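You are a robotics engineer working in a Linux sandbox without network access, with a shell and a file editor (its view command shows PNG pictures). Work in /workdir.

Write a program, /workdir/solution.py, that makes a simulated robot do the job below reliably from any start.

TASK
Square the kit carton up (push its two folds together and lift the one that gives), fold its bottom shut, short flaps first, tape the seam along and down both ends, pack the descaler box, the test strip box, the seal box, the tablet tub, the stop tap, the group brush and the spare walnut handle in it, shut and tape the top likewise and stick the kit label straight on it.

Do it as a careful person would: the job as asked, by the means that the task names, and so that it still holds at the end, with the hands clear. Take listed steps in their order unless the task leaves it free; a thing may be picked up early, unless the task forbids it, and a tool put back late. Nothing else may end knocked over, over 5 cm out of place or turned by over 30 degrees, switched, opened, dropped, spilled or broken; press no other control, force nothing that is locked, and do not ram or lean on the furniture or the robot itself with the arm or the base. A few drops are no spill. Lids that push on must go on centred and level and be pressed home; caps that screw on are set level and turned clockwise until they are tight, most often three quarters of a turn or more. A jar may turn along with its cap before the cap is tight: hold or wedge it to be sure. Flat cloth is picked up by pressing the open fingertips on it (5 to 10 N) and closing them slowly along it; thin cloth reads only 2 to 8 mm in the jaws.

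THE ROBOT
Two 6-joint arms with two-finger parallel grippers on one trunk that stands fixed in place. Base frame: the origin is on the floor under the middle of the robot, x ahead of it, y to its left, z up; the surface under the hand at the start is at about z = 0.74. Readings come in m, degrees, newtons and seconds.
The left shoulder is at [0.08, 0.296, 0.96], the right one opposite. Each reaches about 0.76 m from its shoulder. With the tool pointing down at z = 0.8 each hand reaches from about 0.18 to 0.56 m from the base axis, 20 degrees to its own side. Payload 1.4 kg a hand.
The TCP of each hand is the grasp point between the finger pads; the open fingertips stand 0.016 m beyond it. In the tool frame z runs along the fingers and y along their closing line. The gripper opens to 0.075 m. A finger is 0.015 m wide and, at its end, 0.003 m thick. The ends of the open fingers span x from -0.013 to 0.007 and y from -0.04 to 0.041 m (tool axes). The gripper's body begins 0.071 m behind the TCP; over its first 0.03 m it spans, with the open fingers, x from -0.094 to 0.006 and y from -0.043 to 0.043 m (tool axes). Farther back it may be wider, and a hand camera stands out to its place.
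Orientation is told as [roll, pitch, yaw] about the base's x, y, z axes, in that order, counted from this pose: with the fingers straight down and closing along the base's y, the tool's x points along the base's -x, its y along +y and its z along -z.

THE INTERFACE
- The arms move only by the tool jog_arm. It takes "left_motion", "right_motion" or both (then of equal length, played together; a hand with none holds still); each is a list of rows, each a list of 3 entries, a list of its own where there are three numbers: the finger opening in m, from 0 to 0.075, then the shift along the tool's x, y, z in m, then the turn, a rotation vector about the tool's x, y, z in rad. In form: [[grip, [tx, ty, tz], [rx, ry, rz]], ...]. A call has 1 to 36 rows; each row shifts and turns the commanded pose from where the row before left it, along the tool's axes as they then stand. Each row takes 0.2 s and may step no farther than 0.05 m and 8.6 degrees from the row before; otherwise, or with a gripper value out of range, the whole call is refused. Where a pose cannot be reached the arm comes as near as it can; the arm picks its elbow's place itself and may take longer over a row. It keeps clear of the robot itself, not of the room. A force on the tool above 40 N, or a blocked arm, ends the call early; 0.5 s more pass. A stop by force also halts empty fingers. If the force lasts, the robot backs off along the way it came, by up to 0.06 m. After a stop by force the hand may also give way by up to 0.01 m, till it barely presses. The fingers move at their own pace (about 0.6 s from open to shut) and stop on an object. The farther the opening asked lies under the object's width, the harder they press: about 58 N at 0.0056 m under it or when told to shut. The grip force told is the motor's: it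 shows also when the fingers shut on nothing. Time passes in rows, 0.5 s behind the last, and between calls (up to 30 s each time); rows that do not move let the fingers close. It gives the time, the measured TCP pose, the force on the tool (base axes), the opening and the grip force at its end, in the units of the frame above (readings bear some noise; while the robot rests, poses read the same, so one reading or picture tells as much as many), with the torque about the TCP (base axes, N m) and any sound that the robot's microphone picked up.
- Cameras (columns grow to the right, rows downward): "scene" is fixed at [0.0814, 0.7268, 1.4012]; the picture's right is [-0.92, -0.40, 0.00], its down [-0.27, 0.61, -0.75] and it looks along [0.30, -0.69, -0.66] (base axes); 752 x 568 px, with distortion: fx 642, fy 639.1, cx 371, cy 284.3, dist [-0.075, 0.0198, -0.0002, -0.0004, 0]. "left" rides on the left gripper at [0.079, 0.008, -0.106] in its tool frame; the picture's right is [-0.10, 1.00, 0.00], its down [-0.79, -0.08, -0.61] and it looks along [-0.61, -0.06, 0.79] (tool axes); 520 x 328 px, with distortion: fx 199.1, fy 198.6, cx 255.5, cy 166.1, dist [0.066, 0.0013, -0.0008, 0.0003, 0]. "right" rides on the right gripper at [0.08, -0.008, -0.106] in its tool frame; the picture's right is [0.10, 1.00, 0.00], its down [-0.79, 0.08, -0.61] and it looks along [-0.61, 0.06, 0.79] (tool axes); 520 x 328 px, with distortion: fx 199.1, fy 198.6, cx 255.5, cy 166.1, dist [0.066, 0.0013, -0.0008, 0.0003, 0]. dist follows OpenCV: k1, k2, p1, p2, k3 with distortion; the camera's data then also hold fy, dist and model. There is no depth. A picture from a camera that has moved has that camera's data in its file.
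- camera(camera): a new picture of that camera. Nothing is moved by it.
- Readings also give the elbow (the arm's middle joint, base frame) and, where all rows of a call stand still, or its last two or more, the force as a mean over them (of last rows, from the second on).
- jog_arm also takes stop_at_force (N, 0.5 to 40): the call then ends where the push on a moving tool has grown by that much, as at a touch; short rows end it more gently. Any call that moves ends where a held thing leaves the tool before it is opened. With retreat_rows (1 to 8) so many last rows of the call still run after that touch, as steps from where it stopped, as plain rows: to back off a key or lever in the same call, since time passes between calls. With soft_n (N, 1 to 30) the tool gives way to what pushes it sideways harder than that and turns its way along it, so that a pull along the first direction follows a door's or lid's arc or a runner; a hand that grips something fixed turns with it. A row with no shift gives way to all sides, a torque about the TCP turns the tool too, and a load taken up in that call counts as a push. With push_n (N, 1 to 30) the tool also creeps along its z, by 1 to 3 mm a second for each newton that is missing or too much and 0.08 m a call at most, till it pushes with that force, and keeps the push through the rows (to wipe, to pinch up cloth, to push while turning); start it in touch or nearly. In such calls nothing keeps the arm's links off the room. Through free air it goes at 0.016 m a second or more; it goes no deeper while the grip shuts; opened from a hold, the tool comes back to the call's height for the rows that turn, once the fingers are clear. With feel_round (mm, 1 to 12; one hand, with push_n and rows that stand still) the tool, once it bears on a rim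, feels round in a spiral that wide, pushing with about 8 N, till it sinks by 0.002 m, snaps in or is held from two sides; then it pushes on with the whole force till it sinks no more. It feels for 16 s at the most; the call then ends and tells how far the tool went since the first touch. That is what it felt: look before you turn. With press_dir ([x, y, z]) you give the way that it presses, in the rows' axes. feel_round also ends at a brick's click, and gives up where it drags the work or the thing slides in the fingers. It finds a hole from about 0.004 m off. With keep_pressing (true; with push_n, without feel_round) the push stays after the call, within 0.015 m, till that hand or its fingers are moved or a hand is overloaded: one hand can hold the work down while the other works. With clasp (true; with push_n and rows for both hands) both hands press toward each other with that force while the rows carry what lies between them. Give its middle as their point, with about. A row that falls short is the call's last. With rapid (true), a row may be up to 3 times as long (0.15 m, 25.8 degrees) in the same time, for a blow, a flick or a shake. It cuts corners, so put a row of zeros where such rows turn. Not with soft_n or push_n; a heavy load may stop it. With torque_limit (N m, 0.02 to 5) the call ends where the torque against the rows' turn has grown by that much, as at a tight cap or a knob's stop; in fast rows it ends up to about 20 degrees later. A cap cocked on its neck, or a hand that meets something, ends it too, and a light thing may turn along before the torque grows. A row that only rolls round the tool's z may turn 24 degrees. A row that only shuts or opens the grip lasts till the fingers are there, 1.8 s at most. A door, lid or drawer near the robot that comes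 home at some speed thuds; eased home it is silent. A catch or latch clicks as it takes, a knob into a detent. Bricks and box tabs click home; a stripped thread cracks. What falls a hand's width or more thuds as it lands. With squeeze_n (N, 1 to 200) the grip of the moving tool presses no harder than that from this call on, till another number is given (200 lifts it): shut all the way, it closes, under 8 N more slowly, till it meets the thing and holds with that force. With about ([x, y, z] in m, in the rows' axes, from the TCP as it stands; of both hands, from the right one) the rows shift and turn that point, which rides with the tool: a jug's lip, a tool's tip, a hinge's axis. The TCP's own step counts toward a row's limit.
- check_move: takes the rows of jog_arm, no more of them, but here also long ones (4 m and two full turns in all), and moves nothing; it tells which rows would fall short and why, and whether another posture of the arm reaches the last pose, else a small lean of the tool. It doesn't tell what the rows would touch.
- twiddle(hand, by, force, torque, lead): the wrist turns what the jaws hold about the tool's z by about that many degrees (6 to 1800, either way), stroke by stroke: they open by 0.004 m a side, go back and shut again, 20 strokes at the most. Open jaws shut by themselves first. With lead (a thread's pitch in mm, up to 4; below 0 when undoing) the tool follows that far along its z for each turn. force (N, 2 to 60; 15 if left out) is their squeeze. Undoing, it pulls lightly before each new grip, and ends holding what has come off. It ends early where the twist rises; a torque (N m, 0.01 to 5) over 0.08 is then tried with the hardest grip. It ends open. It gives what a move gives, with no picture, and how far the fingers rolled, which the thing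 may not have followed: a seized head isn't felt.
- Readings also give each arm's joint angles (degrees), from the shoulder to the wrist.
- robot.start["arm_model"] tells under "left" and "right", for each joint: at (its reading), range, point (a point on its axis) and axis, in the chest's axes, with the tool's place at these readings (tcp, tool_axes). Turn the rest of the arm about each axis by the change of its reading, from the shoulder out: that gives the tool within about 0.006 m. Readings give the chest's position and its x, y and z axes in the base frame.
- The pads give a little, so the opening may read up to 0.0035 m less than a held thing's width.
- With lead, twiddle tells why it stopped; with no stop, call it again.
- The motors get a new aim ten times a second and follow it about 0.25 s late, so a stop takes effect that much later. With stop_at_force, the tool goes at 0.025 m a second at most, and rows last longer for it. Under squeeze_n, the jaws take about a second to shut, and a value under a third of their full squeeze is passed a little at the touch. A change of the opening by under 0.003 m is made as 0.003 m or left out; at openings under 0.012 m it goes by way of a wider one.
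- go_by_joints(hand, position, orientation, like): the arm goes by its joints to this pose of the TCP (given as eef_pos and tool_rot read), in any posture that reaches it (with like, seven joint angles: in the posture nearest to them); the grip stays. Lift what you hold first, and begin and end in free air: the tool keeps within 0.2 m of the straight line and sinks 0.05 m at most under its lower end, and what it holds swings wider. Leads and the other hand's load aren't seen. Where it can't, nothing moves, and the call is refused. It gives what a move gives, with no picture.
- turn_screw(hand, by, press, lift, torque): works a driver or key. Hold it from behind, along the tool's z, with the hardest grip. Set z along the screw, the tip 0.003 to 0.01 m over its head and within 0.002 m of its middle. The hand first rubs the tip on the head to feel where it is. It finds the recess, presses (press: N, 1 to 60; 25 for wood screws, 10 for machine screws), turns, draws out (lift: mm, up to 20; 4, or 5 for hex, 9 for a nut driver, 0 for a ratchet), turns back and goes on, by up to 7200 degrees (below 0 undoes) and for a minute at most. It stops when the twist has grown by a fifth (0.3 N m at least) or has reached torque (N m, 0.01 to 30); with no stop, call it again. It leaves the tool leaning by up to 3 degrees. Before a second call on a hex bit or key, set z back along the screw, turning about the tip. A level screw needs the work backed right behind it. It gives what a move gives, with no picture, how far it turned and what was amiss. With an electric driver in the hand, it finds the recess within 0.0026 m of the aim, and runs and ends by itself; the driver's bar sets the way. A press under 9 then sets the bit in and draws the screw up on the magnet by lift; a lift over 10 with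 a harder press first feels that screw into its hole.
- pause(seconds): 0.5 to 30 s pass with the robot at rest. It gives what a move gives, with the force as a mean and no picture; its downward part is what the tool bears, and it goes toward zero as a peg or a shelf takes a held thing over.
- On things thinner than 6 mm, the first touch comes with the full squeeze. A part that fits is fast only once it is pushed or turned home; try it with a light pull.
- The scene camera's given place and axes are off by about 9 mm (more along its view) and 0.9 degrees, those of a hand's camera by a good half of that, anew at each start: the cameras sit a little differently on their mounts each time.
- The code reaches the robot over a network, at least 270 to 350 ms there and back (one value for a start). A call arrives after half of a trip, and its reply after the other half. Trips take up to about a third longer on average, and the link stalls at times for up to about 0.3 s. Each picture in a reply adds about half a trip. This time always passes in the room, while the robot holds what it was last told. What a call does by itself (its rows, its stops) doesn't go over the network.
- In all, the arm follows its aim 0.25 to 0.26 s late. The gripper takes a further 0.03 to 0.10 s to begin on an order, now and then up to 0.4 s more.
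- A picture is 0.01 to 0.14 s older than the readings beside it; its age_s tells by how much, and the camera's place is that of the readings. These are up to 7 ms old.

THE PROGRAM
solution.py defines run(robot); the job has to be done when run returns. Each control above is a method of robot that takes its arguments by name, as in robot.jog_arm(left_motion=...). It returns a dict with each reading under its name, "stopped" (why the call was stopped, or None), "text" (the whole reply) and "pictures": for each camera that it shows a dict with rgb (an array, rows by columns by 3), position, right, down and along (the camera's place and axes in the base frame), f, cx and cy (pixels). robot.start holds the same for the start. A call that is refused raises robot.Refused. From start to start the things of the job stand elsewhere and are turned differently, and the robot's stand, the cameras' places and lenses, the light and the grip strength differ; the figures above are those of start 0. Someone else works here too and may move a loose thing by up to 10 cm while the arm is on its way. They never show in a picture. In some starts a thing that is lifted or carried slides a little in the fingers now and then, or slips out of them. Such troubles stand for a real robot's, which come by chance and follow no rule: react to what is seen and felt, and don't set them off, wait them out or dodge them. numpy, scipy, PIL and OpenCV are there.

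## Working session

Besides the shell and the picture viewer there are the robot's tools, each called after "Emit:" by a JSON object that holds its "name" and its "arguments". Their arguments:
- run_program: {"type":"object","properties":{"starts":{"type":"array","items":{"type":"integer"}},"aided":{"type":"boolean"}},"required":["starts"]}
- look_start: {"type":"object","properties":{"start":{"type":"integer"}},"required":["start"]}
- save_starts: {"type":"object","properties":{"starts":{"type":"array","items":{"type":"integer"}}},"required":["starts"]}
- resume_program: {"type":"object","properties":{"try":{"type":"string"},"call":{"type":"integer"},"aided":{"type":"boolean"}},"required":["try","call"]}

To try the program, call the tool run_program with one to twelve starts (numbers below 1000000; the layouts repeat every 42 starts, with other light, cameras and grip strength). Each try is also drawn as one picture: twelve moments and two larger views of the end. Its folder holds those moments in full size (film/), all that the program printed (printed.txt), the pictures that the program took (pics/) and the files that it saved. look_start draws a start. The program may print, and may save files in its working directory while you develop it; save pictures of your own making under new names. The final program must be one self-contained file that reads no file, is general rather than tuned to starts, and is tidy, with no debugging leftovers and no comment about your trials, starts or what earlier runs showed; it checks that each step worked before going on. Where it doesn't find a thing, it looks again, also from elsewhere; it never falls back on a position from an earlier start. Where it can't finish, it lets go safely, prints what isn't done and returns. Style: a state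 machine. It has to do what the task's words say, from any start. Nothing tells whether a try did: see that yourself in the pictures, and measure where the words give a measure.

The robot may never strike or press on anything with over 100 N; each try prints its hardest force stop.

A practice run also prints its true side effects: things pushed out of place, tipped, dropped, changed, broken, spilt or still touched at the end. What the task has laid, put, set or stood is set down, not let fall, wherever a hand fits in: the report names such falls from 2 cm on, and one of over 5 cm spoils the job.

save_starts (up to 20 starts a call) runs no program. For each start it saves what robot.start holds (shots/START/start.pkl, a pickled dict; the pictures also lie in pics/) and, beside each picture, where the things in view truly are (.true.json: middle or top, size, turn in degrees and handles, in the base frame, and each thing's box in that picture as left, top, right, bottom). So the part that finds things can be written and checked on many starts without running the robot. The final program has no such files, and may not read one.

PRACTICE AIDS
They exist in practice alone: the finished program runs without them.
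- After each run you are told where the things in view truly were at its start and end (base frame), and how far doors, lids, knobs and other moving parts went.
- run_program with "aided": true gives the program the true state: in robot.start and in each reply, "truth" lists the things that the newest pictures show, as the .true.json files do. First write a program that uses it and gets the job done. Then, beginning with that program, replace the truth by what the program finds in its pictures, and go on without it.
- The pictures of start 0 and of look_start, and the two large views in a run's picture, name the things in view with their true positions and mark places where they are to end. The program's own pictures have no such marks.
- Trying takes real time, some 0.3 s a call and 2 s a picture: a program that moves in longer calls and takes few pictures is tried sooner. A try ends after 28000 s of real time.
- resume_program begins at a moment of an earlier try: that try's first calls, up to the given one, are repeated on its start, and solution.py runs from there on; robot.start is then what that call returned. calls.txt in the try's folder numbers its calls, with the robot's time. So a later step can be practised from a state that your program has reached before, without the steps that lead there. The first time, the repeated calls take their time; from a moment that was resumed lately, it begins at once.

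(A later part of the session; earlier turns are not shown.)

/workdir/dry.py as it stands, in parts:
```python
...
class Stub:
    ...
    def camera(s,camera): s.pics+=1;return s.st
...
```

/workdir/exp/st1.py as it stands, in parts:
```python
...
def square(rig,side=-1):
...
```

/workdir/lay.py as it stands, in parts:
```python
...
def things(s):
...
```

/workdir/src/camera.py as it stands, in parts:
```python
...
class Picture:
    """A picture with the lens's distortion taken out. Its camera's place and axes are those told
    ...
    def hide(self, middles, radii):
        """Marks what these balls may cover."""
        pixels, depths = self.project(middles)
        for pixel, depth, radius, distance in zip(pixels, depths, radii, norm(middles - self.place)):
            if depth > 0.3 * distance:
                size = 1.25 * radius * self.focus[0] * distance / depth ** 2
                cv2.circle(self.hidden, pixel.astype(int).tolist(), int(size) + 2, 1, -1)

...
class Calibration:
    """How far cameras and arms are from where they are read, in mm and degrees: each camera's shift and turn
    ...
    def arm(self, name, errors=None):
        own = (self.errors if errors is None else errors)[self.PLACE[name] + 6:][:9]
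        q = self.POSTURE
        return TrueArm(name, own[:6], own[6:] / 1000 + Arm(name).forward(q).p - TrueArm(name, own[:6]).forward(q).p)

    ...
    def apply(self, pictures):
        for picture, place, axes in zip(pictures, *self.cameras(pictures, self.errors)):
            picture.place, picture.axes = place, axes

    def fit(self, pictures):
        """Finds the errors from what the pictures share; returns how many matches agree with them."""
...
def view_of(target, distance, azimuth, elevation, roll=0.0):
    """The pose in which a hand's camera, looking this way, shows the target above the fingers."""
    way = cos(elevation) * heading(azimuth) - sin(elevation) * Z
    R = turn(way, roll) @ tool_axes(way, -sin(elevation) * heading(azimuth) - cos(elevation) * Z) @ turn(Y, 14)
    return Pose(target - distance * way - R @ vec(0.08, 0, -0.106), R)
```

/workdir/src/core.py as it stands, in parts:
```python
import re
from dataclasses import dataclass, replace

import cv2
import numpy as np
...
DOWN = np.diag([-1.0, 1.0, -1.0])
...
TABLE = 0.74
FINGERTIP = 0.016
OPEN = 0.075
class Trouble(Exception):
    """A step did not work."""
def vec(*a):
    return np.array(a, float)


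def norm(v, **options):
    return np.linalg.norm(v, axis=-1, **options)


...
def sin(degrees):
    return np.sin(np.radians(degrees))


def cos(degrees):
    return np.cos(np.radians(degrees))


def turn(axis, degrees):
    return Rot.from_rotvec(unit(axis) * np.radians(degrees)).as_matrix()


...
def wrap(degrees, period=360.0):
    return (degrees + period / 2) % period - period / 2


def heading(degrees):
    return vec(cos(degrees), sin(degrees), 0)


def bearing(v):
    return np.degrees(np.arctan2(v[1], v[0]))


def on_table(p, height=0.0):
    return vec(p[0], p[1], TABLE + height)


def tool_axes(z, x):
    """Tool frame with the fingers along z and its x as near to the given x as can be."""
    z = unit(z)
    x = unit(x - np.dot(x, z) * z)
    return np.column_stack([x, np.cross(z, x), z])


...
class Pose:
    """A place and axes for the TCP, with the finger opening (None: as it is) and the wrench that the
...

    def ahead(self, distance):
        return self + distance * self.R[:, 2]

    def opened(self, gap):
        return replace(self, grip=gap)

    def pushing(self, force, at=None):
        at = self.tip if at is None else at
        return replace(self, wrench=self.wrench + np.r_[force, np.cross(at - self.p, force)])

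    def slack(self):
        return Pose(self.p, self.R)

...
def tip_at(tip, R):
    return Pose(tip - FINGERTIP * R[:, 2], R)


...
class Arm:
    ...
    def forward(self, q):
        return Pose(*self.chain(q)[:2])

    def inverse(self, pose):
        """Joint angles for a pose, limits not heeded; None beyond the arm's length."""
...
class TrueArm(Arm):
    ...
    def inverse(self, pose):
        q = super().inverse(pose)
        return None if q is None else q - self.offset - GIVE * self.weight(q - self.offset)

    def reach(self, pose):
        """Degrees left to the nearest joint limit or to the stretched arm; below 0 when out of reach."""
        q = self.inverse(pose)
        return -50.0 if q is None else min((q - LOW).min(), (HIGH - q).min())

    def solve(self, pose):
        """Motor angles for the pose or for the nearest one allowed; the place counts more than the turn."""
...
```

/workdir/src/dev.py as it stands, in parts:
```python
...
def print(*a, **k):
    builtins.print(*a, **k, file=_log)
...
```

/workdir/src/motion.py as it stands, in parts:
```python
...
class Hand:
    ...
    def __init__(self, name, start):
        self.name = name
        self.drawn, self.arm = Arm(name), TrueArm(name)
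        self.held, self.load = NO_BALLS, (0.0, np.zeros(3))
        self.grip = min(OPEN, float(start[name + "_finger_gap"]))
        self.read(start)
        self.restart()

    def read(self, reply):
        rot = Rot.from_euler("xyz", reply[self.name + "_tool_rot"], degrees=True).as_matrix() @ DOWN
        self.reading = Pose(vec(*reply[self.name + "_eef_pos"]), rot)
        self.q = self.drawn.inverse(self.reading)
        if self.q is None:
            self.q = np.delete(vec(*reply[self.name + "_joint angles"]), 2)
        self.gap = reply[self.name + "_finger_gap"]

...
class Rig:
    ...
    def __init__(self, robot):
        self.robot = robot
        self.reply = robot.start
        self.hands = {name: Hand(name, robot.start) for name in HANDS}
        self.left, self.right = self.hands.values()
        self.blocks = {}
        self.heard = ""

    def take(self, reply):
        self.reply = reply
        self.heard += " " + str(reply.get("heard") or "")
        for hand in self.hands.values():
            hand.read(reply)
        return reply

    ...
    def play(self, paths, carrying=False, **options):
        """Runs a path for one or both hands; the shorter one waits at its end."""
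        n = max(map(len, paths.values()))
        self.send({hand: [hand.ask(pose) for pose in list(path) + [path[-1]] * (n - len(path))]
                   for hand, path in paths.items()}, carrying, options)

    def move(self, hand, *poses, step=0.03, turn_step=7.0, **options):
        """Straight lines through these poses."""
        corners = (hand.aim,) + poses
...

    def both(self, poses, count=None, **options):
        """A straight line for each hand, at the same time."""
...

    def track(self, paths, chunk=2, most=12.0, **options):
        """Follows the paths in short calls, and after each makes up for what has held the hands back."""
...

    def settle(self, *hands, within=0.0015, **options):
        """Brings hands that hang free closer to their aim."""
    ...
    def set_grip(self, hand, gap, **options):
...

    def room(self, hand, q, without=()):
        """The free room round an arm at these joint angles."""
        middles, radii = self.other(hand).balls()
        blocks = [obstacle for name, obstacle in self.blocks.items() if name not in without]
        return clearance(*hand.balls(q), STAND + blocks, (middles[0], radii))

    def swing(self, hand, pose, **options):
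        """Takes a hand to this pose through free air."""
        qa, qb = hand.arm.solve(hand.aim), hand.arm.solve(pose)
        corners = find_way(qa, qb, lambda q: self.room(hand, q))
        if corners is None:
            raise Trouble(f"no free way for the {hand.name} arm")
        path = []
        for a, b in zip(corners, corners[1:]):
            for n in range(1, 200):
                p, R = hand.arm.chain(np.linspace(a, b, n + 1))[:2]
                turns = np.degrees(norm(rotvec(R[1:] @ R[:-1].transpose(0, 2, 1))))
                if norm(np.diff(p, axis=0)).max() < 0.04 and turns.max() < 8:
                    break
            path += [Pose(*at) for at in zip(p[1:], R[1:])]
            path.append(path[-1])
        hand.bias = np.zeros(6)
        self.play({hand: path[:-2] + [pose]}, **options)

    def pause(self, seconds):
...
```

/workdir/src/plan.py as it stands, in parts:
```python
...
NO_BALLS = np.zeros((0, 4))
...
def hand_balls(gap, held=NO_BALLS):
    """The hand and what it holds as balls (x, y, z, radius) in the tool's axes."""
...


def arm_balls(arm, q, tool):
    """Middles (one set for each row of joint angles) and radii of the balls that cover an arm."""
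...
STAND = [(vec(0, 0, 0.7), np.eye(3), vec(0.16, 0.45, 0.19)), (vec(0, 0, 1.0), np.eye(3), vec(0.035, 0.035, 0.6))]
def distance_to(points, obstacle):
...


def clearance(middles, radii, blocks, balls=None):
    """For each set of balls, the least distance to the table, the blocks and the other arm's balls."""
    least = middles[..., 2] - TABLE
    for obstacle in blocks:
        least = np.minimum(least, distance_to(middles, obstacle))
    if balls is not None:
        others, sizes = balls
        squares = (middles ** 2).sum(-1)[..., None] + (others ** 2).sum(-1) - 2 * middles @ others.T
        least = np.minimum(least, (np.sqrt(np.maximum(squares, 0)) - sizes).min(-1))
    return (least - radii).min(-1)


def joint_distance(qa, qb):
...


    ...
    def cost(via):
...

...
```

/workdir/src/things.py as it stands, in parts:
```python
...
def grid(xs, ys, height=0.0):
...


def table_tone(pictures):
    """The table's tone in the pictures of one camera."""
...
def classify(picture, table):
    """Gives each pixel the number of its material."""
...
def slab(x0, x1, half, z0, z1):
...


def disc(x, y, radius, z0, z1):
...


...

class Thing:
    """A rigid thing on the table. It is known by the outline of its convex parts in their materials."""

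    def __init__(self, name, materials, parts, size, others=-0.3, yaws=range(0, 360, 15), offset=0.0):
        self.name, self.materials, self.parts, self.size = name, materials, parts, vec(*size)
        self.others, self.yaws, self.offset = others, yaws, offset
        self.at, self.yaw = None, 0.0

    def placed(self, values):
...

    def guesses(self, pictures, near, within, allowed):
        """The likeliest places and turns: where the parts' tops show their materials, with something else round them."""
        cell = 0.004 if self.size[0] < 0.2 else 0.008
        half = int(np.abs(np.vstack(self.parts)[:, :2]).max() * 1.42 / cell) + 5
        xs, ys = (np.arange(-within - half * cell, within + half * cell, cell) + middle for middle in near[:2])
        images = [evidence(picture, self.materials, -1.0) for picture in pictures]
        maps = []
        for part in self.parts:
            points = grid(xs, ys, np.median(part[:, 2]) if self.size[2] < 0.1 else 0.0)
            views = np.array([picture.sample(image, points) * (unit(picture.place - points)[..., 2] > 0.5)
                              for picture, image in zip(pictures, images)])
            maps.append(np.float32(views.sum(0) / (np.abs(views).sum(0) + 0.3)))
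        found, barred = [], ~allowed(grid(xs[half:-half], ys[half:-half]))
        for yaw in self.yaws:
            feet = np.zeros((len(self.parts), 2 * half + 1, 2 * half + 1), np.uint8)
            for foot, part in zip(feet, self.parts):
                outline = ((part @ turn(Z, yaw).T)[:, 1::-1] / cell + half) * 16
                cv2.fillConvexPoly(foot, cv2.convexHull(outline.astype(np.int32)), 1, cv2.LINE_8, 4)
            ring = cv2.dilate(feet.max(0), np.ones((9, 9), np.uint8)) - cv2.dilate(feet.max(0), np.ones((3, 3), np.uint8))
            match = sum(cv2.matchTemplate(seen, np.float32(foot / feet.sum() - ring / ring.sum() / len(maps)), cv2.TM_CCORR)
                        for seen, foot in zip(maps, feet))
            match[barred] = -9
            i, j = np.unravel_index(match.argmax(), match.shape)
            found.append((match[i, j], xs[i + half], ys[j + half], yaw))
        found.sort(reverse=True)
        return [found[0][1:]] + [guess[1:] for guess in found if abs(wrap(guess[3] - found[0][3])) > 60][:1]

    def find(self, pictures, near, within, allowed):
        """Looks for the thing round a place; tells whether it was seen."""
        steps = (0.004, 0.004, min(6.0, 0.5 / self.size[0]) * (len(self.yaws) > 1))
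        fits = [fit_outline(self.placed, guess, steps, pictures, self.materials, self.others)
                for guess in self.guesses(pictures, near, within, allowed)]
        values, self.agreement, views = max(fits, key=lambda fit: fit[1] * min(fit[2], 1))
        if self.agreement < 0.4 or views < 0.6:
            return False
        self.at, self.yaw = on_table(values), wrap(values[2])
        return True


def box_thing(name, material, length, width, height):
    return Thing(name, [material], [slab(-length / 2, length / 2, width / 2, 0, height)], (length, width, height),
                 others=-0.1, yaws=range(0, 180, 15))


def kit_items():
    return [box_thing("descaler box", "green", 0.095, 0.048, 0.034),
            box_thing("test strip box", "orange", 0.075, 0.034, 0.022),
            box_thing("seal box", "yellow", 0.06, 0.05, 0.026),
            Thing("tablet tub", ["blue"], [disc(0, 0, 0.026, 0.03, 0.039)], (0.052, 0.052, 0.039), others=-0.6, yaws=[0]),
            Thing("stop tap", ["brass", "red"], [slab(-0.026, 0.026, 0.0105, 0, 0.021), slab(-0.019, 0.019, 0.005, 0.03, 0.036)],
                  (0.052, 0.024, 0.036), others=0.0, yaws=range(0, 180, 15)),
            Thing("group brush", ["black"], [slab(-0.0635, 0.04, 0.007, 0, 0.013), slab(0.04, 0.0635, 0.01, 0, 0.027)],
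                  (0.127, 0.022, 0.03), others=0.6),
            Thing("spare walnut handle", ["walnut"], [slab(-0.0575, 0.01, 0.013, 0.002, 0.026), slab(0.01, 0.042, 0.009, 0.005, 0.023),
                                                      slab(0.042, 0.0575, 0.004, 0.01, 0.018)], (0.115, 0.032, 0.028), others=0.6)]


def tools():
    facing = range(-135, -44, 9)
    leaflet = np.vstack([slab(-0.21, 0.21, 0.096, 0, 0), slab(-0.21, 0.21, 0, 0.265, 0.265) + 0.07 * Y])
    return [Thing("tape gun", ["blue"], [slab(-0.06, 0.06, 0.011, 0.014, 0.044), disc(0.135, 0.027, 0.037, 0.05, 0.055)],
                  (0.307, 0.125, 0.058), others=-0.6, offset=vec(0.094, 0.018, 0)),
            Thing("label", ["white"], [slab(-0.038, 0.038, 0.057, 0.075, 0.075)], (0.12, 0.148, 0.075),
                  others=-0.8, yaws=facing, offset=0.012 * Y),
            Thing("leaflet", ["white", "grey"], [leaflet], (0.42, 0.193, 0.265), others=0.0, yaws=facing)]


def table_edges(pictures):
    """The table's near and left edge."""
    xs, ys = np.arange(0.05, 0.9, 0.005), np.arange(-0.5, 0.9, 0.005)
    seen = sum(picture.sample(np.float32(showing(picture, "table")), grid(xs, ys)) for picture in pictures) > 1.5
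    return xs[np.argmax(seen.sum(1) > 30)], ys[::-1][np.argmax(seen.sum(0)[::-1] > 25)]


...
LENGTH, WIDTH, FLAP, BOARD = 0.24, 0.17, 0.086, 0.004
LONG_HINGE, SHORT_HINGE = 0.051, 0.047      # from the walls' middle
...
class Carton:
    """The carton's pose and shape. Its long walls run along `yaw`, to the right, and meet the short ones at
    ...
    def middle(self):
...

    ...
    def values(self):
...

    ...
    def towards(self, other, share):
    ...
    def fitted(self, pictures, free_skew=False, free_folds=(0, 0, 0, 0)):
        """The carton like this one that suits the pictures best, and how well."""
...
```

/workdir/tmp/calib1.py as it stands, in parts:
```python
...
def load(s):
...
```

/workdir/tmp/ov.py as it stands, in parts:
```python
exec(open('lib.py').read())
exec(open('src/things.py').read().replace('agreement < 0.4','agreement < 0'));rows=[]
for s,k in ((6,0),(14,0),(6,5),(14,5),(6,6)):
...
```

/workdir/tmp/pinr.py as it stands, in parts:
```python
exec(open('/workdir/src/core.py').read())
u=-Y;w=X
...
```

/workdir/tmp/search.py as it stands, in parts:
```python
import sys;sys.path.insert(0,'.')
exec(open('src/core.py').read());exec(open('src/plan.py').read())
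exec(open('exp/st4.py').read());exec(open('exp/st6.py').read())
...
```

View /workdir/tmp/a.png

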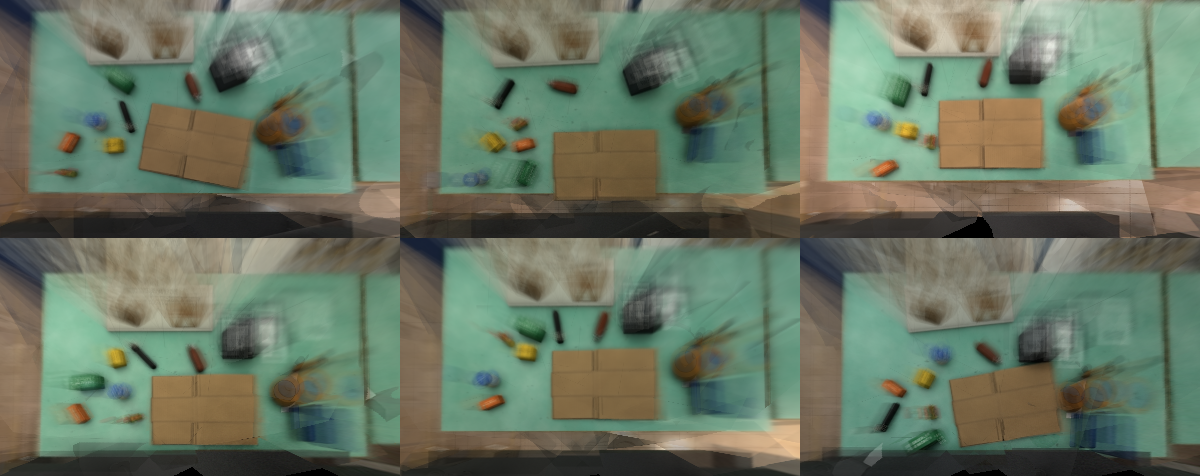

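```bash
cd /workdir && python3 - <<'E'
s=open('src/plan.py').read()
s=s.replace('''def clearance(middles, radii, blocks, balls=None):
    """For each set of balls, the least distance to the table, the blocks and the other arm's balls."""
    least = middles[..., 2] - TABLE
''','''def clearance(middles, radii, blocks, balls=None, low=False):
    """For each set of balls, the least distance to the table, the blocks and the other arm's balls.
    With `low`, the fingers' ends may touch the table."""
    least = middles[..., 2] - TABLE + 0.04 * low * (radii < 0.015)
''')
s=s.replace("squares = (middles ** 2).sum(-1)[..., None] + (others ** 2).sum(-1) - 2 * middles @ others.T",
"squares = ((middles ** 2).sum(-1)[..., None] + (others ** 2).sum(-1)[..., None, :]\n                   - 2 * middles @ others.swapaxes(-1, -2))")
open('src/plan.py','w').write(s)

s=open('src/motion.py').read()
s=s.replace('''        self.blocks = {}
        self.heard = ""
''','''        self.heard = ""

    def obstacles(self, without=()):
        return STAND
''')
s=s.replace('''        middles, radii = self.other(hand).balls()
        blocks = [obstacle for name, obstacle in self.blocks.items() if name not in without]
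        return clearance(*hand.balls(q), STAND + blocks, (middles[0], radii))
''','''        return clearance(*hand.balls(q), self.obstacles(without), self.other(hand).balls())

    def ease(self, paths, without=(), gap=0.0, floor=-1.0):
        """The least margin that these poses of one or both hands leave, to obstacles and, at 2.5 mm a degree,
        to the joints' limits. Once it is under `floor`, it isn't worked out further."""
        least, angles = 0.04, {}
        for hand, poses in paths.items():
            least = min([least] + [hand.arm.reach(pose) / 400 for pose in poses])
            if least < max(floor, -0.1):
                return least
            angles[hand] = np.array([hand.arm.inverse(pose) for pose in poses])
        obstacles, balls = self.obstacles(without), None
        for hand, q in angles.items():
            own = arm_balls(hand.arm, q, hand_balls(gap, hand.held))
            least, balls = min(least, clearance(*own, obstacles, balls, low=True).min()), own
        return least

    def easiest(self, choices, paths_of, cost=lambda choice: 0.0, **options):
        """The choice whose poses leave the most margin, less its cost; and that margin."""
        best, worth, margin = None, -1.0, -1.0
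        for choice in sorted(choices, key=cost):
            if 0.04 - cost(choice) <= worth:
                break
            ease = self.ease(paths_of(choice), floor=worth + cost(choice), **options)
            if ease - cost(choice) > worth:
                best, worth, margin = choice, ease - cost(choice), ease
        return best, margin
''')
s=s.replace('''    def swing(self, hand, pose, **options):''','''    def swing(self, hand, pose, without=(), **options):''').replace("lambda q: self.room(hand, q))","lambda q: self.room(hand, q, without))")
open('src/motion.py','w').write(s)

s=open('src/things.py').read()
a=s.index('class Thing:');b=s.index('    def guesses(')
s=s[:a]+'''@dataclass(eq=False)
class Thing:
    """A rigid thing, known by the outline of its convex parts in their materials. Its axes stand on the table.
    It is gripped across its y, at `hold` (x and the fingertips' height), where it is `width` wide."""
    name: str
    materials: list
    parts: list
    size: tuple
    others: float = -0.3
    yaws: range = range(0, 360, 15)
    offset: np.ndarray = 0.0
    hold: tuple = (0.0, 0.005)
    width: float = 0.0
    squeeze: float = 10.0
    weight: float = 0.4
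    at: np.ndarray = None
    yaw: float = 0.0

    def placed(self, values):
        return [on_table(values) + part @ turn(Z, values[2]).T for part in self.parts]

    def block(self):
        return block(self.at + turn(Z, self.yaw) @ (self.offset + np.zeros(3)), self.yaw, self.size)

'''+s[b:]
s=s.replace("self.agreement < 0.4","self.agreement < 0.33")
a=s.index('def box_thing');b=s.index('def table_edges')
s=s[:a]+'''def box_thing(name, material, length, width, height):
    return Thing(name, [material], [slab(-length / 2, length / 2, width / 2, 0, height)], (length, width, height),
                 others=-0.1, yaws=range(0, 180, 15), hold=(0.0, height - 0.018), width=width, squeeze=8.0)


def kit_items():
    return [box_thing("descaler box", "green", 0.095, 0.048, 0.034),
            box_thing("test strip box", "orange", 0.075, 0.034, 0.022),
            box_thing("seal box", "yellow", 0.06, 0.05, 0.026),
            Thing("tablet tub", ["blue"], [disc(0, 0, 0.026, 0.03, 0.039)], (0.052, 0.052, 0.039),
                  others=-0.6, yaws=range(1), hold=(0.0, 0.018), width=0.052),
            Thing("stop tap", ["brass", "red"], [slab(-0.026, 0.026, 0.0105, 0, 0.021), slab(-0.019, 0.019, 0.005, 0.03, 0.036)],
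                  (0.052, 0.024, 0.036), others=0.0, yaws=range(0, 180, 15), width=0.022, squeeze=20.0, weight=1.0),
            Thing("group brush", ["black"], [slab(-0.0635, 0.04, 0.006, 0.001, 0.012), slab(0.04, 0.0635, 0.009, 0, 0.026)],
                  (0.127, 0.022, 0.03), others=0.6, hold=(0.01, 0.003), width=0.013, squeeze=20.0),
            Thing("spare walnut handle", ["walnut"], [slab(-0.0575, 0.01, 0.013, 0.002, 0.026), slab(0.01, 0.042, 0.009, 0.005, 0.023),
                                                      slab(0.042, 0.0575, 0.004, 0.01, 0.018)],
                  (0.115, 0.032, 0.028), others=0.6, hold=(-0.008, 0.005), width=0.03, squeeze=20.0)]


def tools():
    facing = range(-135, -44, 9)
    leaflet = np.vstack([slab(-0.21, 0.21, 0.096, 0, 0), slab(-0.21, 0.21, 0, 0.265, 0.265) + 0.07 * Y])
    return [Thing("tape gun", ["blue"], [slab(-0.06, 0.06, 0.011, 0.014, 0.044), disc(0.135, 0.027, 0.037, 0.05, 0.055)],
                  (0.307, 0.125, 0.058), others=-0.6, offset=vec(0.094, 0.018, 0),
                  hold=(0.025, 0.008), width=0.022, squeeze=200.0, weight=4.0),
            Thing("label", ["white"], [slab(-0.038, 0.038, 0.057, 0.075, 0.075)], (0.12, 0.148, 0.075),
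                  others=-0.8, yaws=facing, offset=0.012 * Y),
            Thing("leaflet", ["white", "grey"], [leaflet], (0.42, 0.193, 0.265), others=0.0, yaws=facing)]


'''+s[b:]
s=s.replace('''    """The table's near and left edge."""''','''    """The table's near right and far left corner."""''').replace('''    return xs[np.argmax(seen.sum(1) > 30)], ys[::-1][np.argmax(seen.sum(0)[::-1] > 25)]''','''    near, left = xs[np.argmax(seen.sum(1) > 30)], ys[::-1][np.argmax(seen.sum(0)[::-1] > 25)]
    return vec(near, left - 1.29), vec(near + 0.68, left)''')
open('src/things.py','w').write(s)
E
cat > src/survey.py <<'E'
# ---------------------------------------------------------------- looking

class Watcher(Rig):
    """The robot with what it has seen of the table."""

    def __init__(self, robot):
        super().__init__(robot)
        self.calibration = Calibration()
        self.table_tones, self.edges, self.carton = {}, None, None
        self.items = kit_items()
        self.gun, self.label, self.leaflet = tools()

    def standing_about(self, without=()):
        return [thing for thing in (self.gun, self.label, self.leaflet, *self.items)
                if thing.at is not None and thing not in without]

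    def obstacles(self, without=()):
        if self.carton is None:
            return STAND + [block(vec(0.6, 0), 0, (0.9, 1.6, 0.1)), block(vec(0.82, 0), 0, (0.4, 1.0, 0.32))]
        return STAND + [thing.block() for thing in self.standing_about(without)] + [self.carton.block()] * ("carton" not in without)

    def on_the_table(self, points, inside=0.0):
        return ((points[..., :2] > self.edges[0] + inside) & (points[..., :2] < self.edges[1] - inside)).all(-1)

    def picture(self, hand=None):
        name = hand.name if hand else "scene"
        picture = Picture(self.take({**self.reply, "heard": None, **self.robot.camera(camera=name)})["pictures"][name], hand)
        self.calibration.apply([picture])
        for other in self.hands.values():
            if other is not hand:
                middles, radii = other.balls()
                picture.hide(middles[0], radii)
        if name in self.table_tones:
            classify(picture, self.table_tones[name])
        return picture

    def park(self, *hands):
        for hand in hands:
            self.swing(hand, Pose(vec(0.27, 0.42 * hand.arm.side, 0.99), DOWN))

    def tour(self, hand, poses):
        """Pictures from these poses, taken in a short order."""
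        pictures, poses = [], list(poses)
        while poses:
            pose = poses.pop(int(np.argmin([joint_distance(hand.q, hand.arm.solve(pose)) for pose in poses])))
            self.swing(hand, pose)
            self.pause(0.5)
            pictures.append(self.picture(hand))
        return pictures

    def overview(self, hand):
        """Poses from which a hand's camera shows its half of the table."""
        s = hand.arm.side
        return [view_of(on_table((x, s * y)), 0.36, s * azimuth, elevation) for x, y, azimuth, elevation in
                ((0.28, 0.0, -40, 72), (0.48, 0.0, -30, 65), (0.6, 0.22, -10, 60), (0.3, 0.3, 0, 76), (0.45, 0.45, 20, 68))]

    def calibrate(self):
        """Looks at the room from many postures and learns from it where cameras and hands truly are."""
        self.park(self.left, self.right)
        pictures = [self.picture()]
        chance = np.random.default_rng(int(self.reply["time_s"] // 60) + 1)
        for hand in self.hands.values():
            poses = self.overview(hand)
            while len(poses) < 16:
                target = chance.uniform((0.45, -0.25, TABLE), (0.85, 0.25, 0.95))
                way = target - chance.uniform((0.15, -0.15, 0.92), (0.55, 0.5, 1.25)) * [1, hand.arm.side, 1]
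                pose = view_of(target, norm(way), bearing(way), np.degrees(np.arcsin(-way[2] / norm(way))), chance.uniform(-100, 100))
                if hand.arm.reach(pose) > 8 and self.room(hand, hand.arm.inverse(pose))[0] > 0.04:
                    poses.append(pose)
            pictures += self.tour(hand, poses)
            self.park(hand)
        if self.calibration.fit(pictures) < 1000:
            raise Trouble("the cameras could not be calibrated")
        for hand in self.hands.values():
            hand.arm = self.calibration.arm(hand.name)
            hand.aim = hand.arm.forward(hand.wanted)
        for name in Calibration.PLACE:
            self.table_tones[name] = table_tone([picture for picture in pictures if picture.name == name])
        for picture in pictures:
            classify(picture, self.table_tones[picture.name])
        self.edges = table_edges(pictures)
        return pictures

    def spot(self, thing, pictures, near=vec(0.5, 0), within=0.6):
        """Whether the pictures show a thing round this place. If so, it is known to be there."""
        big = [other.block() for other in self.standing_about([thing]) if other not in self.items]

        def allowed(points):
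            return np.all([self.on_the_table(points, -0.02)] + [distance_to(points, obstacle) > 0 for obstacle in big], 0)
        return thing.find(pictures, near, within, allowed)

    def seek(self, *things, pictures=()):
        """Finds things wherever they are, if need be in new pictures from all round."""
        missing = [thing for thing in things if not (pictures and self.spot(thing, pictures))]
        pictures = []
        for hand in self.hands.values():
            if missing and not len(hand.held):
                poses = [pose + (self.clear_height() - min(pose.tip[2], self.clear_height())) * Z for pose in self.overview(hand)]
                pictures += self.tour(hand, [pose for pose in poses if self.ease({hand: [pose]}) > 0.005])
                self.park(hand)
                missing = [thing for thing in missing if not (pictures and self.spot(thing, pictures))]
        if missing:
            raise Trouble("not found: " + ", ".join(thing.name for thing in missing))

    def clear_height(self):
        return TABLE + 0.05 + (self.carton.block()[2][2] if self.carton else 0.1)

    def view(self, hand, target, distances=(0.4, 0.34), elevations=(50, 40, 60)):
        """Takes a hand to where its camera shows the target from its own side, and a picture from there."""
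        choices = list(product(distances, range(-15, -91, -15), elevations))
        pose_of = lambda choice: view_of(target, choice[0], hand.arm.side * choice[1], choice[2])
        choice, _ = self.easiest(choices, lambda choice: {hand: [pose_of(choice)]}, gap=hand.grip, cost=lambda choice:
                                 (distances[0] - choice[0]) / 10 + abs(choice[1] + 60) / 3000 + abs(choice[2] - elevations[0]) / 2000)
        self.swing(hand, pose_of(choice))
        self.pause(0.5)
        return self.picture(hand)

    def see_carton(self, *expected, **free):
        """Looks at the carton from both sides and takes it to be the expected one that fits best."""
        expected = expected or (self.carton,)
        self.carton = expected[0]
        pictures = []
        for distances, elevations in (((0.42, 0.36), (50, 40, 60)), ((0.5, 0.45), (65, 55))):
            pictures += [self.view(hand, self.carton.middle, distances, elevations)
                         for hand in self.hands.values() if not len(hand.held)]
            carton, agreement = max((guess.fitted(pictures, **free) for guess in expected), key=lambda fit: fit[1])
            for _ in range(3):
                before = carton
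                carton, agreement = carton.fitted(pictures, **free)
                if norm(carton.at - before.at) < 0.005:
                    break
            if agreement > 0.8:
                self.carton = carton
                return pictures
            pictures.append(self.picture())
        raise Trouble("the carton does not look as it should")


E
cat > src/carry.py <<'E'
# ---------------------------------------------------------------- carrying things

HOVER = 0.07


def in_frame(at, yaw, pose):
    """A pose that is given in the axes of a thing at this place."""
    return Pose(at + turn(Z, yaw) @ pose.p, turn(Z, yaw) @ pose.R)


def grasp_of(thing, spin, lean, slide=0.0):
    """The tool on a thing, in its axes. Unspun, the camera is toward its x; a lean points the fingers that way."""
    R = turn(Z, spin) @ turn(Y, -lean) @ tool_axes(-Z, X)
    tip = thing.hold[1] + max(0.007 * sin(-lean), 0.013 * sin(lean)) * (thing.hold[1] < 0.01)
    return Pose(vec(thing.hold[0] + slide, 0, tip - FINGERTIP * R[2, 2]), R)


def spins(thing):
    return range(0, 360, 30 if len(thing.yaws) == 1 else 180)


def outline(thing, at, yaw):
    """Points all over the patch of table that a thing covers."""
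    xs, ys = (np.linspace(-size / 2, size / 2, int(size / 0.015) + 2) for size in thing.size[:2])
    return at + (grid(xs, ys, -TABLE).reshape(-1, 3) + thing.offset) @ turn(Z, yaw).T


def balls_of(thing, grasp):
    """Balls that cover a held thing, in the tool's axes."""
    radius = max(thing.size[2] / 2, 0.016)
    xs, ys = (np.linspace(-1, 1, int(size / 0.04) + 1) * max(size / 2 - 0.6 * radius, 0) * (size > 0.04) for size in thing.size[:2])
    middles = grid(xs, ys, thing.size[2] / 2 - TABLE).reshape(-1, 3) + thing.offset
    return np.c_[(middles - grasp.p) @ grasp.R, np.full(len(middles), radius)]


class Carrier(Watcher):
    """The robot as it picks things up and sets them down."""

    def grasp_ease(self, hand, thing, grasp, at, yaw, floor=-1.0):
        pose = in_frame(at, yaw, grasp)
        return self.ease({hand: [pose, pose + HOVER * Z]}, [thing], min(thing.width + 0.02, OPEN), floor)

    def grasps(self, hand, thing, at, yaw, least=0.002):
        """The ways in which a hand can take a thing at this place, the best first."""
        rated = []
        for spin, lean in product(spins(thing), (0, -15, 15, -28, 28, -40, -50)):
            grasp = grasp_of(thing, spin, lean)
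            ease = self.grasp_ease(hand, thing, grasp, at, yaw, least)
            if ease > least:
                rated.append((abs(lean) / 3000 - min(ease, 0.015), len(rated), grasp))
        return [grasp for _, _, grasp in sorted(rated)]

    def free_places(self, thing, xs, ys, yaws, keep_out):
        """Places on the table where a thing would lie clear of all others."""
        others = [other.block() for other in self.standing_about([thing])]
        for yaw in yaws:
            middles = grid(xs, ys).reshape(-1, 3)
            points = middles[:, None] + outline(thing, np.zeros(3), yaw)
            gap = np.min([distance_to(points, obstacle) - 0.022 for obstacle in others]
                         + [distance_to(points, obstacle) for obstacle in keep_out + STAND], (0, 2))
            yield from ((at, yaw) for at in middles[(gap > 0) & self.on_the_table(points, 0.012).all(-1)])

    def take_up(self, hand, thing, grasp):
        """Picks a thing up; returns False if it turns out to lie elsewhere."""
        at, yaw = thing.at, thing.yaw
        self.swing(hand, (in_frame(at, yaw, grasp) + HOVER * Z).opened(min(thing.width + 0.024, OPEN)))
        self.pause(0.5)
        if not self.spot(thing, [self.picture(hand)], at, 0.13):
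            self.seek(thing)
        period = thing.yaws.stop
        thing.yaw = yaw + wrap(thing.yaw - yaw, period) * (period > 1)
        if norm(thing.at - at) > 0.012 or abs(thing.yaw - yaw) > 10:
            return False
        pose = in_frame(thing.at, thing.yaw, grasp)
        self.move(hand, pose + (thing.size[2] + 0.005) * Z)
        self.settle(hand)
        self.move(hand, pose, step=0.012)
        self.set_grip(hand, 0.0, squeeze_n=thing.squeeze)
        if abs(hand.gap - thing.width) > 0.008:
            self.set_grip(hand, min(thing.width + 0.024, OPEN))
            self.move(hand, pose + HOVER * Z)
            raise Trouble(f"the {thing.name} was not gripped")
        hand.holds, hand.held = (thing, grasp), balls_of(thing, grasp)
        hand.load = thing.weight, (vec(*(thing.offset + np.zeros(3))[:2], thing.size[2] / 2) - grasp.p) @ grasp.R
        thing.at = None
        self.move(hand, pose, pose + 0.04 * Z, step=0.012, carrying=True)
        return True

    def let_go(self, hand, gap):
        hand.holds, hand.held, hand.load = None, NO_BALLS, (0.0, np.zeros(3))
        self.play({hand: [hand.aim.slack(), hand.aim.slack().opened(gap)]})

    def set_down(self, hand, at, yaw):
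        thing, grasp = hand.holds
        pose = in_frame(at, yaw, grasp)
        self.swing(hand, pose + 0.04 * Z, carrying=True)
        self.settle(hand, within=0.003, carrying=True)
        self.move(hand, pose + 0.01 * Z, step=0.012, carrying=True)
        self.move(hand, pose, step=0.004)
        self.let_go(hand, min(thing.width + 0.016, OPEN))
        thing.at, thing.yaw = at, yaw
        self.move(hand, pose + HOVER * Z, step=0.02)

    def carry(self, hand, thing, places, suits=lambda at, yaw: True):
        """Takes a thing to the first of these places that this hand gets it to and that suits.
        Returns False if there is none."""
        for _ in range(4):
            grasps = self.grasps(hand, thing, thing.at, thing.yaw)[:8]
            plans = ((grasp, at, yaw) for at, yaw in places for grasp in grasps
                     if self.grasp_ease(hand, thing, grasp, at, yaw, 0.003) > 0.003)
            plan = next((plan for plan in plans if suits(*plan[1:])), None)
            if plan is None:
                return False
            if self.take_up(hand, thing, plan[0]):
                self.set_down(hand, *plan[1:])
                return True
        raise Trouble(f"the {thing.name} does not stay where it is seen")


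E
cat > src/fold.py <<'E'
# ---------------------------------------------------------------- squaring, turning and folding the carton

def flap_axes(inward, edge, lean_in, lean_along):
    """The tool across a flap, fingers down; they lean to point inward and along its edge."""
    return turn(np.cross(inward, Z), lean_in) @ turn(np.cross(edge, Z), lean_along) @ tool_axes(-Z, -edge)


def on_flap(carton, inward, fold, radius, outside=0.0):
    """The point on an upper flap's middle line at this radius from its hinge, and the way it moves in folding."""
    short = abs(inward @ carton.along) > 0.7
    hinge = carton.middle + (SHORT_HINGE if short else LONG_HINGE) * Z - ((LENGTH if short else WIDTH) + BOARD) / 2 * inward
    way = cos(fold) * inward - sin(fold) * Z
    return hinge + radius * (cos(fold) * Z + sin(fold) * inward) - outside * way, way


def press_pose(hand, point):
    """Shut fingers that stand on a point."""
    out = heading(bearing(point - hand.arm.base))
    return tip_at(point, tool_axes(-Z + 0.2 * out, -out))


def fork_pose(carton, skew, depth, aside=0.0):
    """The open right hand with the fold that lifts on its lower finger, `depth` from the tip."""
    u, pitch = carton.along, 68
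    slope = lambda degrees: cos(degrees) * u + sin(degrees) * Z
    touch = (carton.at + LENGTH / 2 * u + BOARD * Z - aside * carton.across + WIDTH * slope(skew)
             + BOARD * slope(skew - 90) - depth * slope(max(skew, pitch)))
    return tip_at(touch + OPEN / 2 * slope(pitch + 90), tool_axes(-slope(pitch), -carton.across)), touch


def pin_pose(carton, outside, height):
    """The left hand's shut fingers at the near edge, where the lower flap stands out from under the upper one."""
    u, w = carton.along, carton.across
    return tip_at(carton.at - 0.03 * u - (LONG_HINGE + FLAP + outside) * w + height * Z, tool_axes(-Z + 0.47 * w + 0.27 * u, -u))


def stop_pose(carton, away=0.0, height=0.001):
    """The left hand's shut fingers against the fold that stays down."""
    u = carton.along
    return tip_at(carton.at - (LENGTH / 2 + away) * u + height * Z, tool_axes(-cos(33) * Z + sin(33) * u, -carton.across))


def clasp_pose(hand, point, u, pitch, away=0.0):
    """Shut fingers on a short wall; the point is the middle between both hands."""
    s = hand.arm.side
    lean = turn(-u, pitch) @ np.cross(Z, u)
    return tip_at(point - s * (LENGTH / 2 + BOARD / 2 + away) * u, tool_axes(cos(74) * lean + sin(74) * s * u, s * u))


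def short_pinch(hand, carton, raised=0.0):
    """The fingers on both sides of the upright short flap on this hand's side."""
    edge = heading(carton.yaw + carton.skew)
    inward = hand.arm.side * np.cross(edge, Z)
    point = carton.middle + (SHORT_HINGE + FLAP - 0.02 + raised) * Z - hand.arm.side * (LENGTH + BOARD) / 2 * carton.along
    return Pose(point, flap_axes(inward, edge, 0, 20))


def short_push(hand, carton, fold, force=0.0):
    """The end of the outer finger's pad on a short flap."""
    inward = hand.arm.side * carton.along
    touch, way = on_flap(carton, inward, fold, 0.06, BOARD / 2)
    touch = touch + 0.002 * inward - np.interp(fold, (0, 45), (0, 0.028)) * carton.across
    R = flap_axes(inward, carton.across, np.interp(fold, (0, 60, 90, 120, 150), (15, 22, 22, 15, 5)), 12)
    return tip_at(touch + 0.0225 * np.sign(R[:, 1] @ inward) * R[:, 1], R).pushing(force * way, touch)


def long_pinch(carton, side, fold, depth=0.03, lead=0.0):
    """The left hand's fingers on both sides of the near (side 1) or far (side -1) long flap."""
    inward = side * carton.across
    return tip_at(on_flap(carton, inward, fold, FLAP - depth)[0], flap_axes(inward, carton.along, -fold - lead, 25))


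def long_push(hand, carton, fold, force=0.0):
    """Shut fingers on a long flap: the left ones on the far flap, the right ones on the near flap."""
    s, u = hand.arm.side, carton.along
    inward = -s * carton.across
    touch, way = on_flap(carton, inward, fold, np.interp(fold, (30, 90), (0.068, 0.06)), BOARD / 2)
    fingers = -Z + 0.5 * inward + 0.6 * u if s > 0 else -Z + 0.7 * inward - 0.4 * u
    return tip_at(touch - s * np.interp(fold, (35, 55, 85), (0, 0.025, 0.05)) * u, tool_axes(fingers, -X)).pushing(force * way)


def steps(first, last, size):
    """Even steps from the first value (left out) to the last."""
    return np.linspace(first, last, int(np.ceil(abs(last - first) / size)) + 1)[1:]


class Folder(Carrier):
    """The robot as it works on the carton."""

    def each(self, pose_of):
        return {hand: pose_of(hand) for hand in self.hands.values()}

    def swing_both(self, poses):
        for hand, pose in poses.items():
            self.swing(hand, pose)

    def slide(self, goal):
        """Presses on the flat or shut carton with both hands and slides it to a new place."""
        start = self.carton
        if start.standing:
            height = start.middle[2] - TABLE + LONG_HINGE + BOARD / 2
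            spots = [(vec(-x, y, height), vec(x, -y, height)) for x in (0.095, 0.07) for y in (-0.065, -0.04, 0.04, 0.065)]
        else:
            spots = [(vec(a, y, 0.009), vec(a + 0.24, y, 0.01)) for a in (-0.09, -0.03, 0.02) for y in (0.0, -0.08, 0.04)]

        def paths(spot, shares):
            cartons = [start.towards(goal, share) for share in shares]
            return {hand: [press_pose(hand, carton.at + turn(Z, carton.yaw) @ point) for carton in cartons]
                    for hand, point in zip(self.hands.values(), spot)}
        spot, _ = self.easiest(spots, lambda spot: paths(spot, (0, 0.5, 1)), without=["carton"])
        count = int(max(norm(goal.at - start.at) / 0.012, abs(goal.yaw - start.yaw) / 4)) + 2
        way = paths(spot, np.linspace(0, 1, count))
        self.swing_both(self.each(lambda hand: (way[hand][0] + 0.035 * Z).opened(0.0)))
        self.settle(self.left, self.right, within=0.003)
        self.both(self.each(lambda hand: way[hand][0].pushing(-3.5 * Z)), 6)
        self.track(self.each(lambda hand: [pose.pushing(-3.5 * Z) for pose in way[hand] + way[hand][-1:] * 5]), chunk=5, most=2.5)
        self.both(self.each(lambda hand: way[hand][-1] + 0.04 * Z), 4)
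        self.carton = goal

    def break_open(self):
        """Holds the lower sheet down by its edge and pushes the right fold toward the left one, so that it rises."""
        carton, left, right = self.carton, self.left, self.right

        def push(skew, share=1.0):
            pose, touch = fork_pose(carton, skew, np.interp(skew, (10, 60), (0.007, 0.018)), 0.04)
            along, up = np.interp(skew, (2, 25, 60), (3.5, 4, 3.8)), np.interp(skew, (2, 25, 60), (1, 0.6, -0.3))
            return pose.pushing(share * (up * Z - along * (carton.along + 0.45 * carton.across)), touch)
        ready = push(2).slack() + 0.012 * carton.along
        self.swing_both({left: pin_pose(carton, 0.014, 0.045).opened(0.0), right: (ready + 0.05 * Z).opened(OPEN)})
        self.settle(left, right, within=0.002)
        self.both({left: pin_pose(carton, 0.014, 0).pushing(-2 * Z), right: ready.pushing(-0.5 * Z)}, 8)
        table = left.pose.tip[2] - TABLE
        self.move(left, pin_pose(carton, 0.014, table + 0.02))
        hover = table + 0.007
        for outside in (0.014, 0.008, 0.001, -0.006, -0.009):
            self.move(left, pin_pose(carton, outside, hover), step=0.004)
            hover += 0.7 * (TABLE + table + 0.007 - left.pose.tip[2])
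        self.move(left, pin_pose(carton, -0.009, table + BOARD).pushing(-7 * Z), step=0.002)
        self.move(right, push(2), step=0.008)
        self.play({right: [push(skew) for skew in steps(2, 62, 3)]})
        self.play({right: [push(skew, np.interp(skew, (15, 60), (0.1, 0.8))) for skew in steps(62, 10, 5)]})
        self.move(right, right.aim.slack() + 0.03 * carton.along + 0.01 * Z, right.aim.slack() + 0.03 * carton.along + 0.06 * Z)
        self.move(left, left.pose + 0.003 * Z, pin_pose(carton, 0.005, 0.06), step=0.015)

    def push_square(self):
        """Pushes the two folds together, and the short walls on past upright, so that they stay square."""
        carton, left, right = self.carton, self.left, self.right
        u, first = carton.along, carton.skew
        along = lambda skew: np.interp(skew, (15, 45, 60, 90, 110, 135), (8, 6.5, 5.5, 3.5, 2, 1))
        down = lambda skew: np.interp(skew, (15, 45, 60, 90, 100, 120, 135), (0, 1.5, 2, 4, 6, 5, 4))
        stop = lambda force: stop_pose(carton).pushing(force * u - 2 * Z)

        def push(skew, along, down):
            pose, touch = fork_pose(carton, skew, np.interp(skew, (10, 60, 90, 135), (0.016, 0.022, 0.024, 0.034)))
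            return pose.pushing(-along * u - down * Z, touch)
        ready = push(first, 0, 0) + 0.025 * u + max(0.0, 0.015 - WIDTH * sin(first)) * Z
        self.swing_both({left: stop_pose(carton, 0.025, 0.05).opened(0.0), right: (ready + 0.05 * Z).opened(OPEN)})
        self.both({left: stop_pose(carton, 0.025), right: ready}, 5)
        for force in (2, along(first)):
            self.both({left: stop(force), right: push(first, force, 0)}, 6)
        skews = steps(first, 100, 2.5)
        self.play({left: [stop(along(skew)) for skew in skews], right: [push(skew, along(skew), down(skew)) for skew in skews]})
        self.move(left, stop_pose(carton, 0.04, 0.04), stop_pose(carton, 0.14, 0.14))
        self.play({right: [push(skew, along(skew), down(skew)) for skew in steps(100, 136, 3)]})
        self.pause(2)
        self.play({right: [push(skew, 0, np.interp(skew, (95, 130), (-3, 2))) for skew in steps(136, 85, 5)]})
        self.move(right, right.aim.slack() + 0.05 * (u + Z))

    def roll_plan(self, carton, x):
        """For rolling the carton away from the robot by a quarter turn: the way of the point between the hands,
        as (point, long axis, pitch), and the carton after it."""
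        below = carton.middle[2] - TABLE
        ahead = WIDTH / 2 + BOARD if carton.standing else LONG_HINGE + (BOARD / 2 if carton.shut else FLAP)
        first = carton.middle - 0.035 * carton.across
        way = []
        for angle, lift in [(0, 0), (0, 0.005)] + [(a, 0.012) for a in range(5, 91, 5)] + [(90, 0.006), (90, 0), (90, -0.005)]:
            point = on_table(first + angle / 90 * (vec(x, 0, 0) - first), below * cos(angle) + (ahead + 0.035) * sin(angle) + lift)
            way.append((point, heading(carton.yaw + angle / 90 * (-90 - carton.yaw)), 37 + angle))
        if carton.standing:
            return way, Carton(on_table((x, 0)), -90.0, 90.0, shut=True)
        return way, Carton(on_table((x, 0)), -90.0, carton.skew, standing=True, shut=carton.shut)

    def roll(self):
        """Clasps the carton by its short walls, off their middle, and lets it turn between the fingertips."""
        places = [x for x in np.arange(0.32, 0.45, 0.01) if x > self.edges[0][0] + 0.11]
        poses = lambda x: self.each(lambda hand: [clasp_pose(hand, *at) for at in self.roll_plan(self.carton, x)[0][10::5]])
        x, _ = self.easiest(places, poses, without=["carton"])
        way, after = self.roll_plan(self.carton, x)
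        (first, u, pitch), (last, v, last_pitch) = way[0], way[-2]
        pressing = lambda hand, point, u, pitch: clasp_pose(hand, point, u, pitch).pushing(4 * hand.arm.side * u + 0.5 * Z)
        self.swing_both(self.each(lambda hand: clasp_pose(hand, first + 0.07 * Z, u, pitch + 15, 0.05).opened(0.0)))
        self.both(self.each(lambda hand: clasp_pose(hand, first, u, pitch, 0.025)))
        self.settle(self.left, self.right, within=0.003)
        self.both(self.each(lambda hand: pressing(hand, *way[0])), 8)
        self.play(self.each(lambda hand: [pressing(hand, *at) for at in way[1:]]))
        self.carton = after
        self.both(self.each(lambda hand: clasp_pose(hand, last, v, last_pitch, 0.04)), 6)
        self.both(self.each(lambda hand: clasp_pose(hand, last + 0.05 * Z, v, last_pitch - 45, 0.08)))

    def steer(self, goal):
        """Takes the open carton by both short flaps, squares it and slides it to a new place."""
        start = self.carton
        self.swing_both(self.each(lambda hand: short_pinch(hand, start, 0.06).opened(0.045)))
        self.settle(self.left, self.right, within=0.003)
        self.both(self.each(lambda hand: short_pinch(hand, start)), 4)
        self.play(self.each(lambda hand: [hand.aim.opened(0.0)]), squeeze_n=30)
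        gripped = all(hand.gap > 0.001 for hand in self.hands.values())
        if gripped:
            count = int(max(norm(goal.at - start.at) / 0.012, abs(goal.yaw - start.yaw) / 4)) + 3
            shares = [*np.linspace(0, 1, count), 1, 1, 1, 1]
            self.track(self.each(lambda hand: [short_pinch(hand, start.towards(goal, share)) for share in shares]), chunk=4, most=5.0)
            self.carton = goal
        self.play(self.each(lambda hand: [hand.aim.opened(0.045)]))
        self.both(self.each(lambda hand: short_pinch(hand, self.carton, 0.06)))
        if not gripped:
            raise Trouble("the short flaps were not gripped")

    def fold_short(self, farthest=152):
        """Folds both short flaps at once, and well past level, as they spring back."""
        carton = self.carton
        force = lambda fold: np.interp(fold, (0, 15, 90, 150), (1, 5.5, 5.5, 8.5))
        ready = lambda hand: short_push(hand, carton, 0) - 0.012 * hand.arm.side * carton.along
        self.swing_both(self.each(lambda hand: (ready(hand) + 0.055 * Z).opened(0.045)))
        self.settle(self.left, self.right, within=0.003)
        self.both(self.each(ready), 4)
        self.play(self.each(lambda hand: [short_push(hand, carton, fold, force(fold)) for fold in (0, *steps(0, farthest, 5))]))
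        self.pause(1)
        self.play(self.each(lambda hand: [short_push(hand, carton, fold) for fold in steps(farthest, 70, 8)]))
        self.both(self.each(lambda hand: hand.aim + 0.07 * Z - 0.04 * hand.arm.side * carton.along))

    def bend_long(self, side, farthest, goal=None):
        """Pinches a long flap and bends it over; with a goal, then slides the carton there by it."""
        carton, left = self.carton, self.left
        first = carton.folds[1 - side]
        self.swing(left, long_pinch(carton, side, first, -0.03).opened(0.04))
        self.settle(left, within=0.003)
        self.move(left, long_pinch(carton, side, first), step=0.015)
        self.set_grip(left, 0.0, squeeze_n=200)
        if left.gap < 0.001:
            self.set_grip(left, 0.04)
            self.move(left, long_pinch(carton, side, first, -0.03))
            raise Trouble("a long flap was not gripped")
        self.play({left: [long_pinch(carton, side, fold, lead=min(fold, 5)).pushing(-5 * Z) for fold in (first, *steps(first, farthest, 5))]})
        rest = 0.55 * farthest
        self.play({left: [long_pinch(carton, side, fold).pushing(-2 * Z) for fold in steps(farthest, rest, 5)]})
        if goal is not None:
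            count = int(max(norm(goal.at - carton.at) / 0.012, abs(goal.yaw - carton.yaw) / 4)) + 3
            self.track({left: [long_pinch(carton.towards(goal, share), side, rest) for share in (*np.linspace(0, 1, count), 1, 1)]})
            carton = goal
        self.set_grip(left, 0.035)
        self.move(left, long_pinch(carton, side, rest, -0.035))
        folds = list(carton.folds)
        folds[1 - side] = rest
        self.carton = replace(carton, folds=tuple(folds))

    def press_long(self):
        """Pushes both long flaps down together."""
        carton = self.carton
        first = min(carton.folds[0], carton.folds[2]) - 5
        outward = lambda hand: hand.arm.side * carton.across
        self.swing_both(self.each(lambda hand: (long_push(hand, carton, first) + 0.05 * Z + 0.03 * outward(hand)).opened(0.0)))
        self.settle(self.left, self.right, within=0.003)
        self.both(self.each(lambda hand: long_push(hand, carton, first) + 0.015 * outward(hand)))
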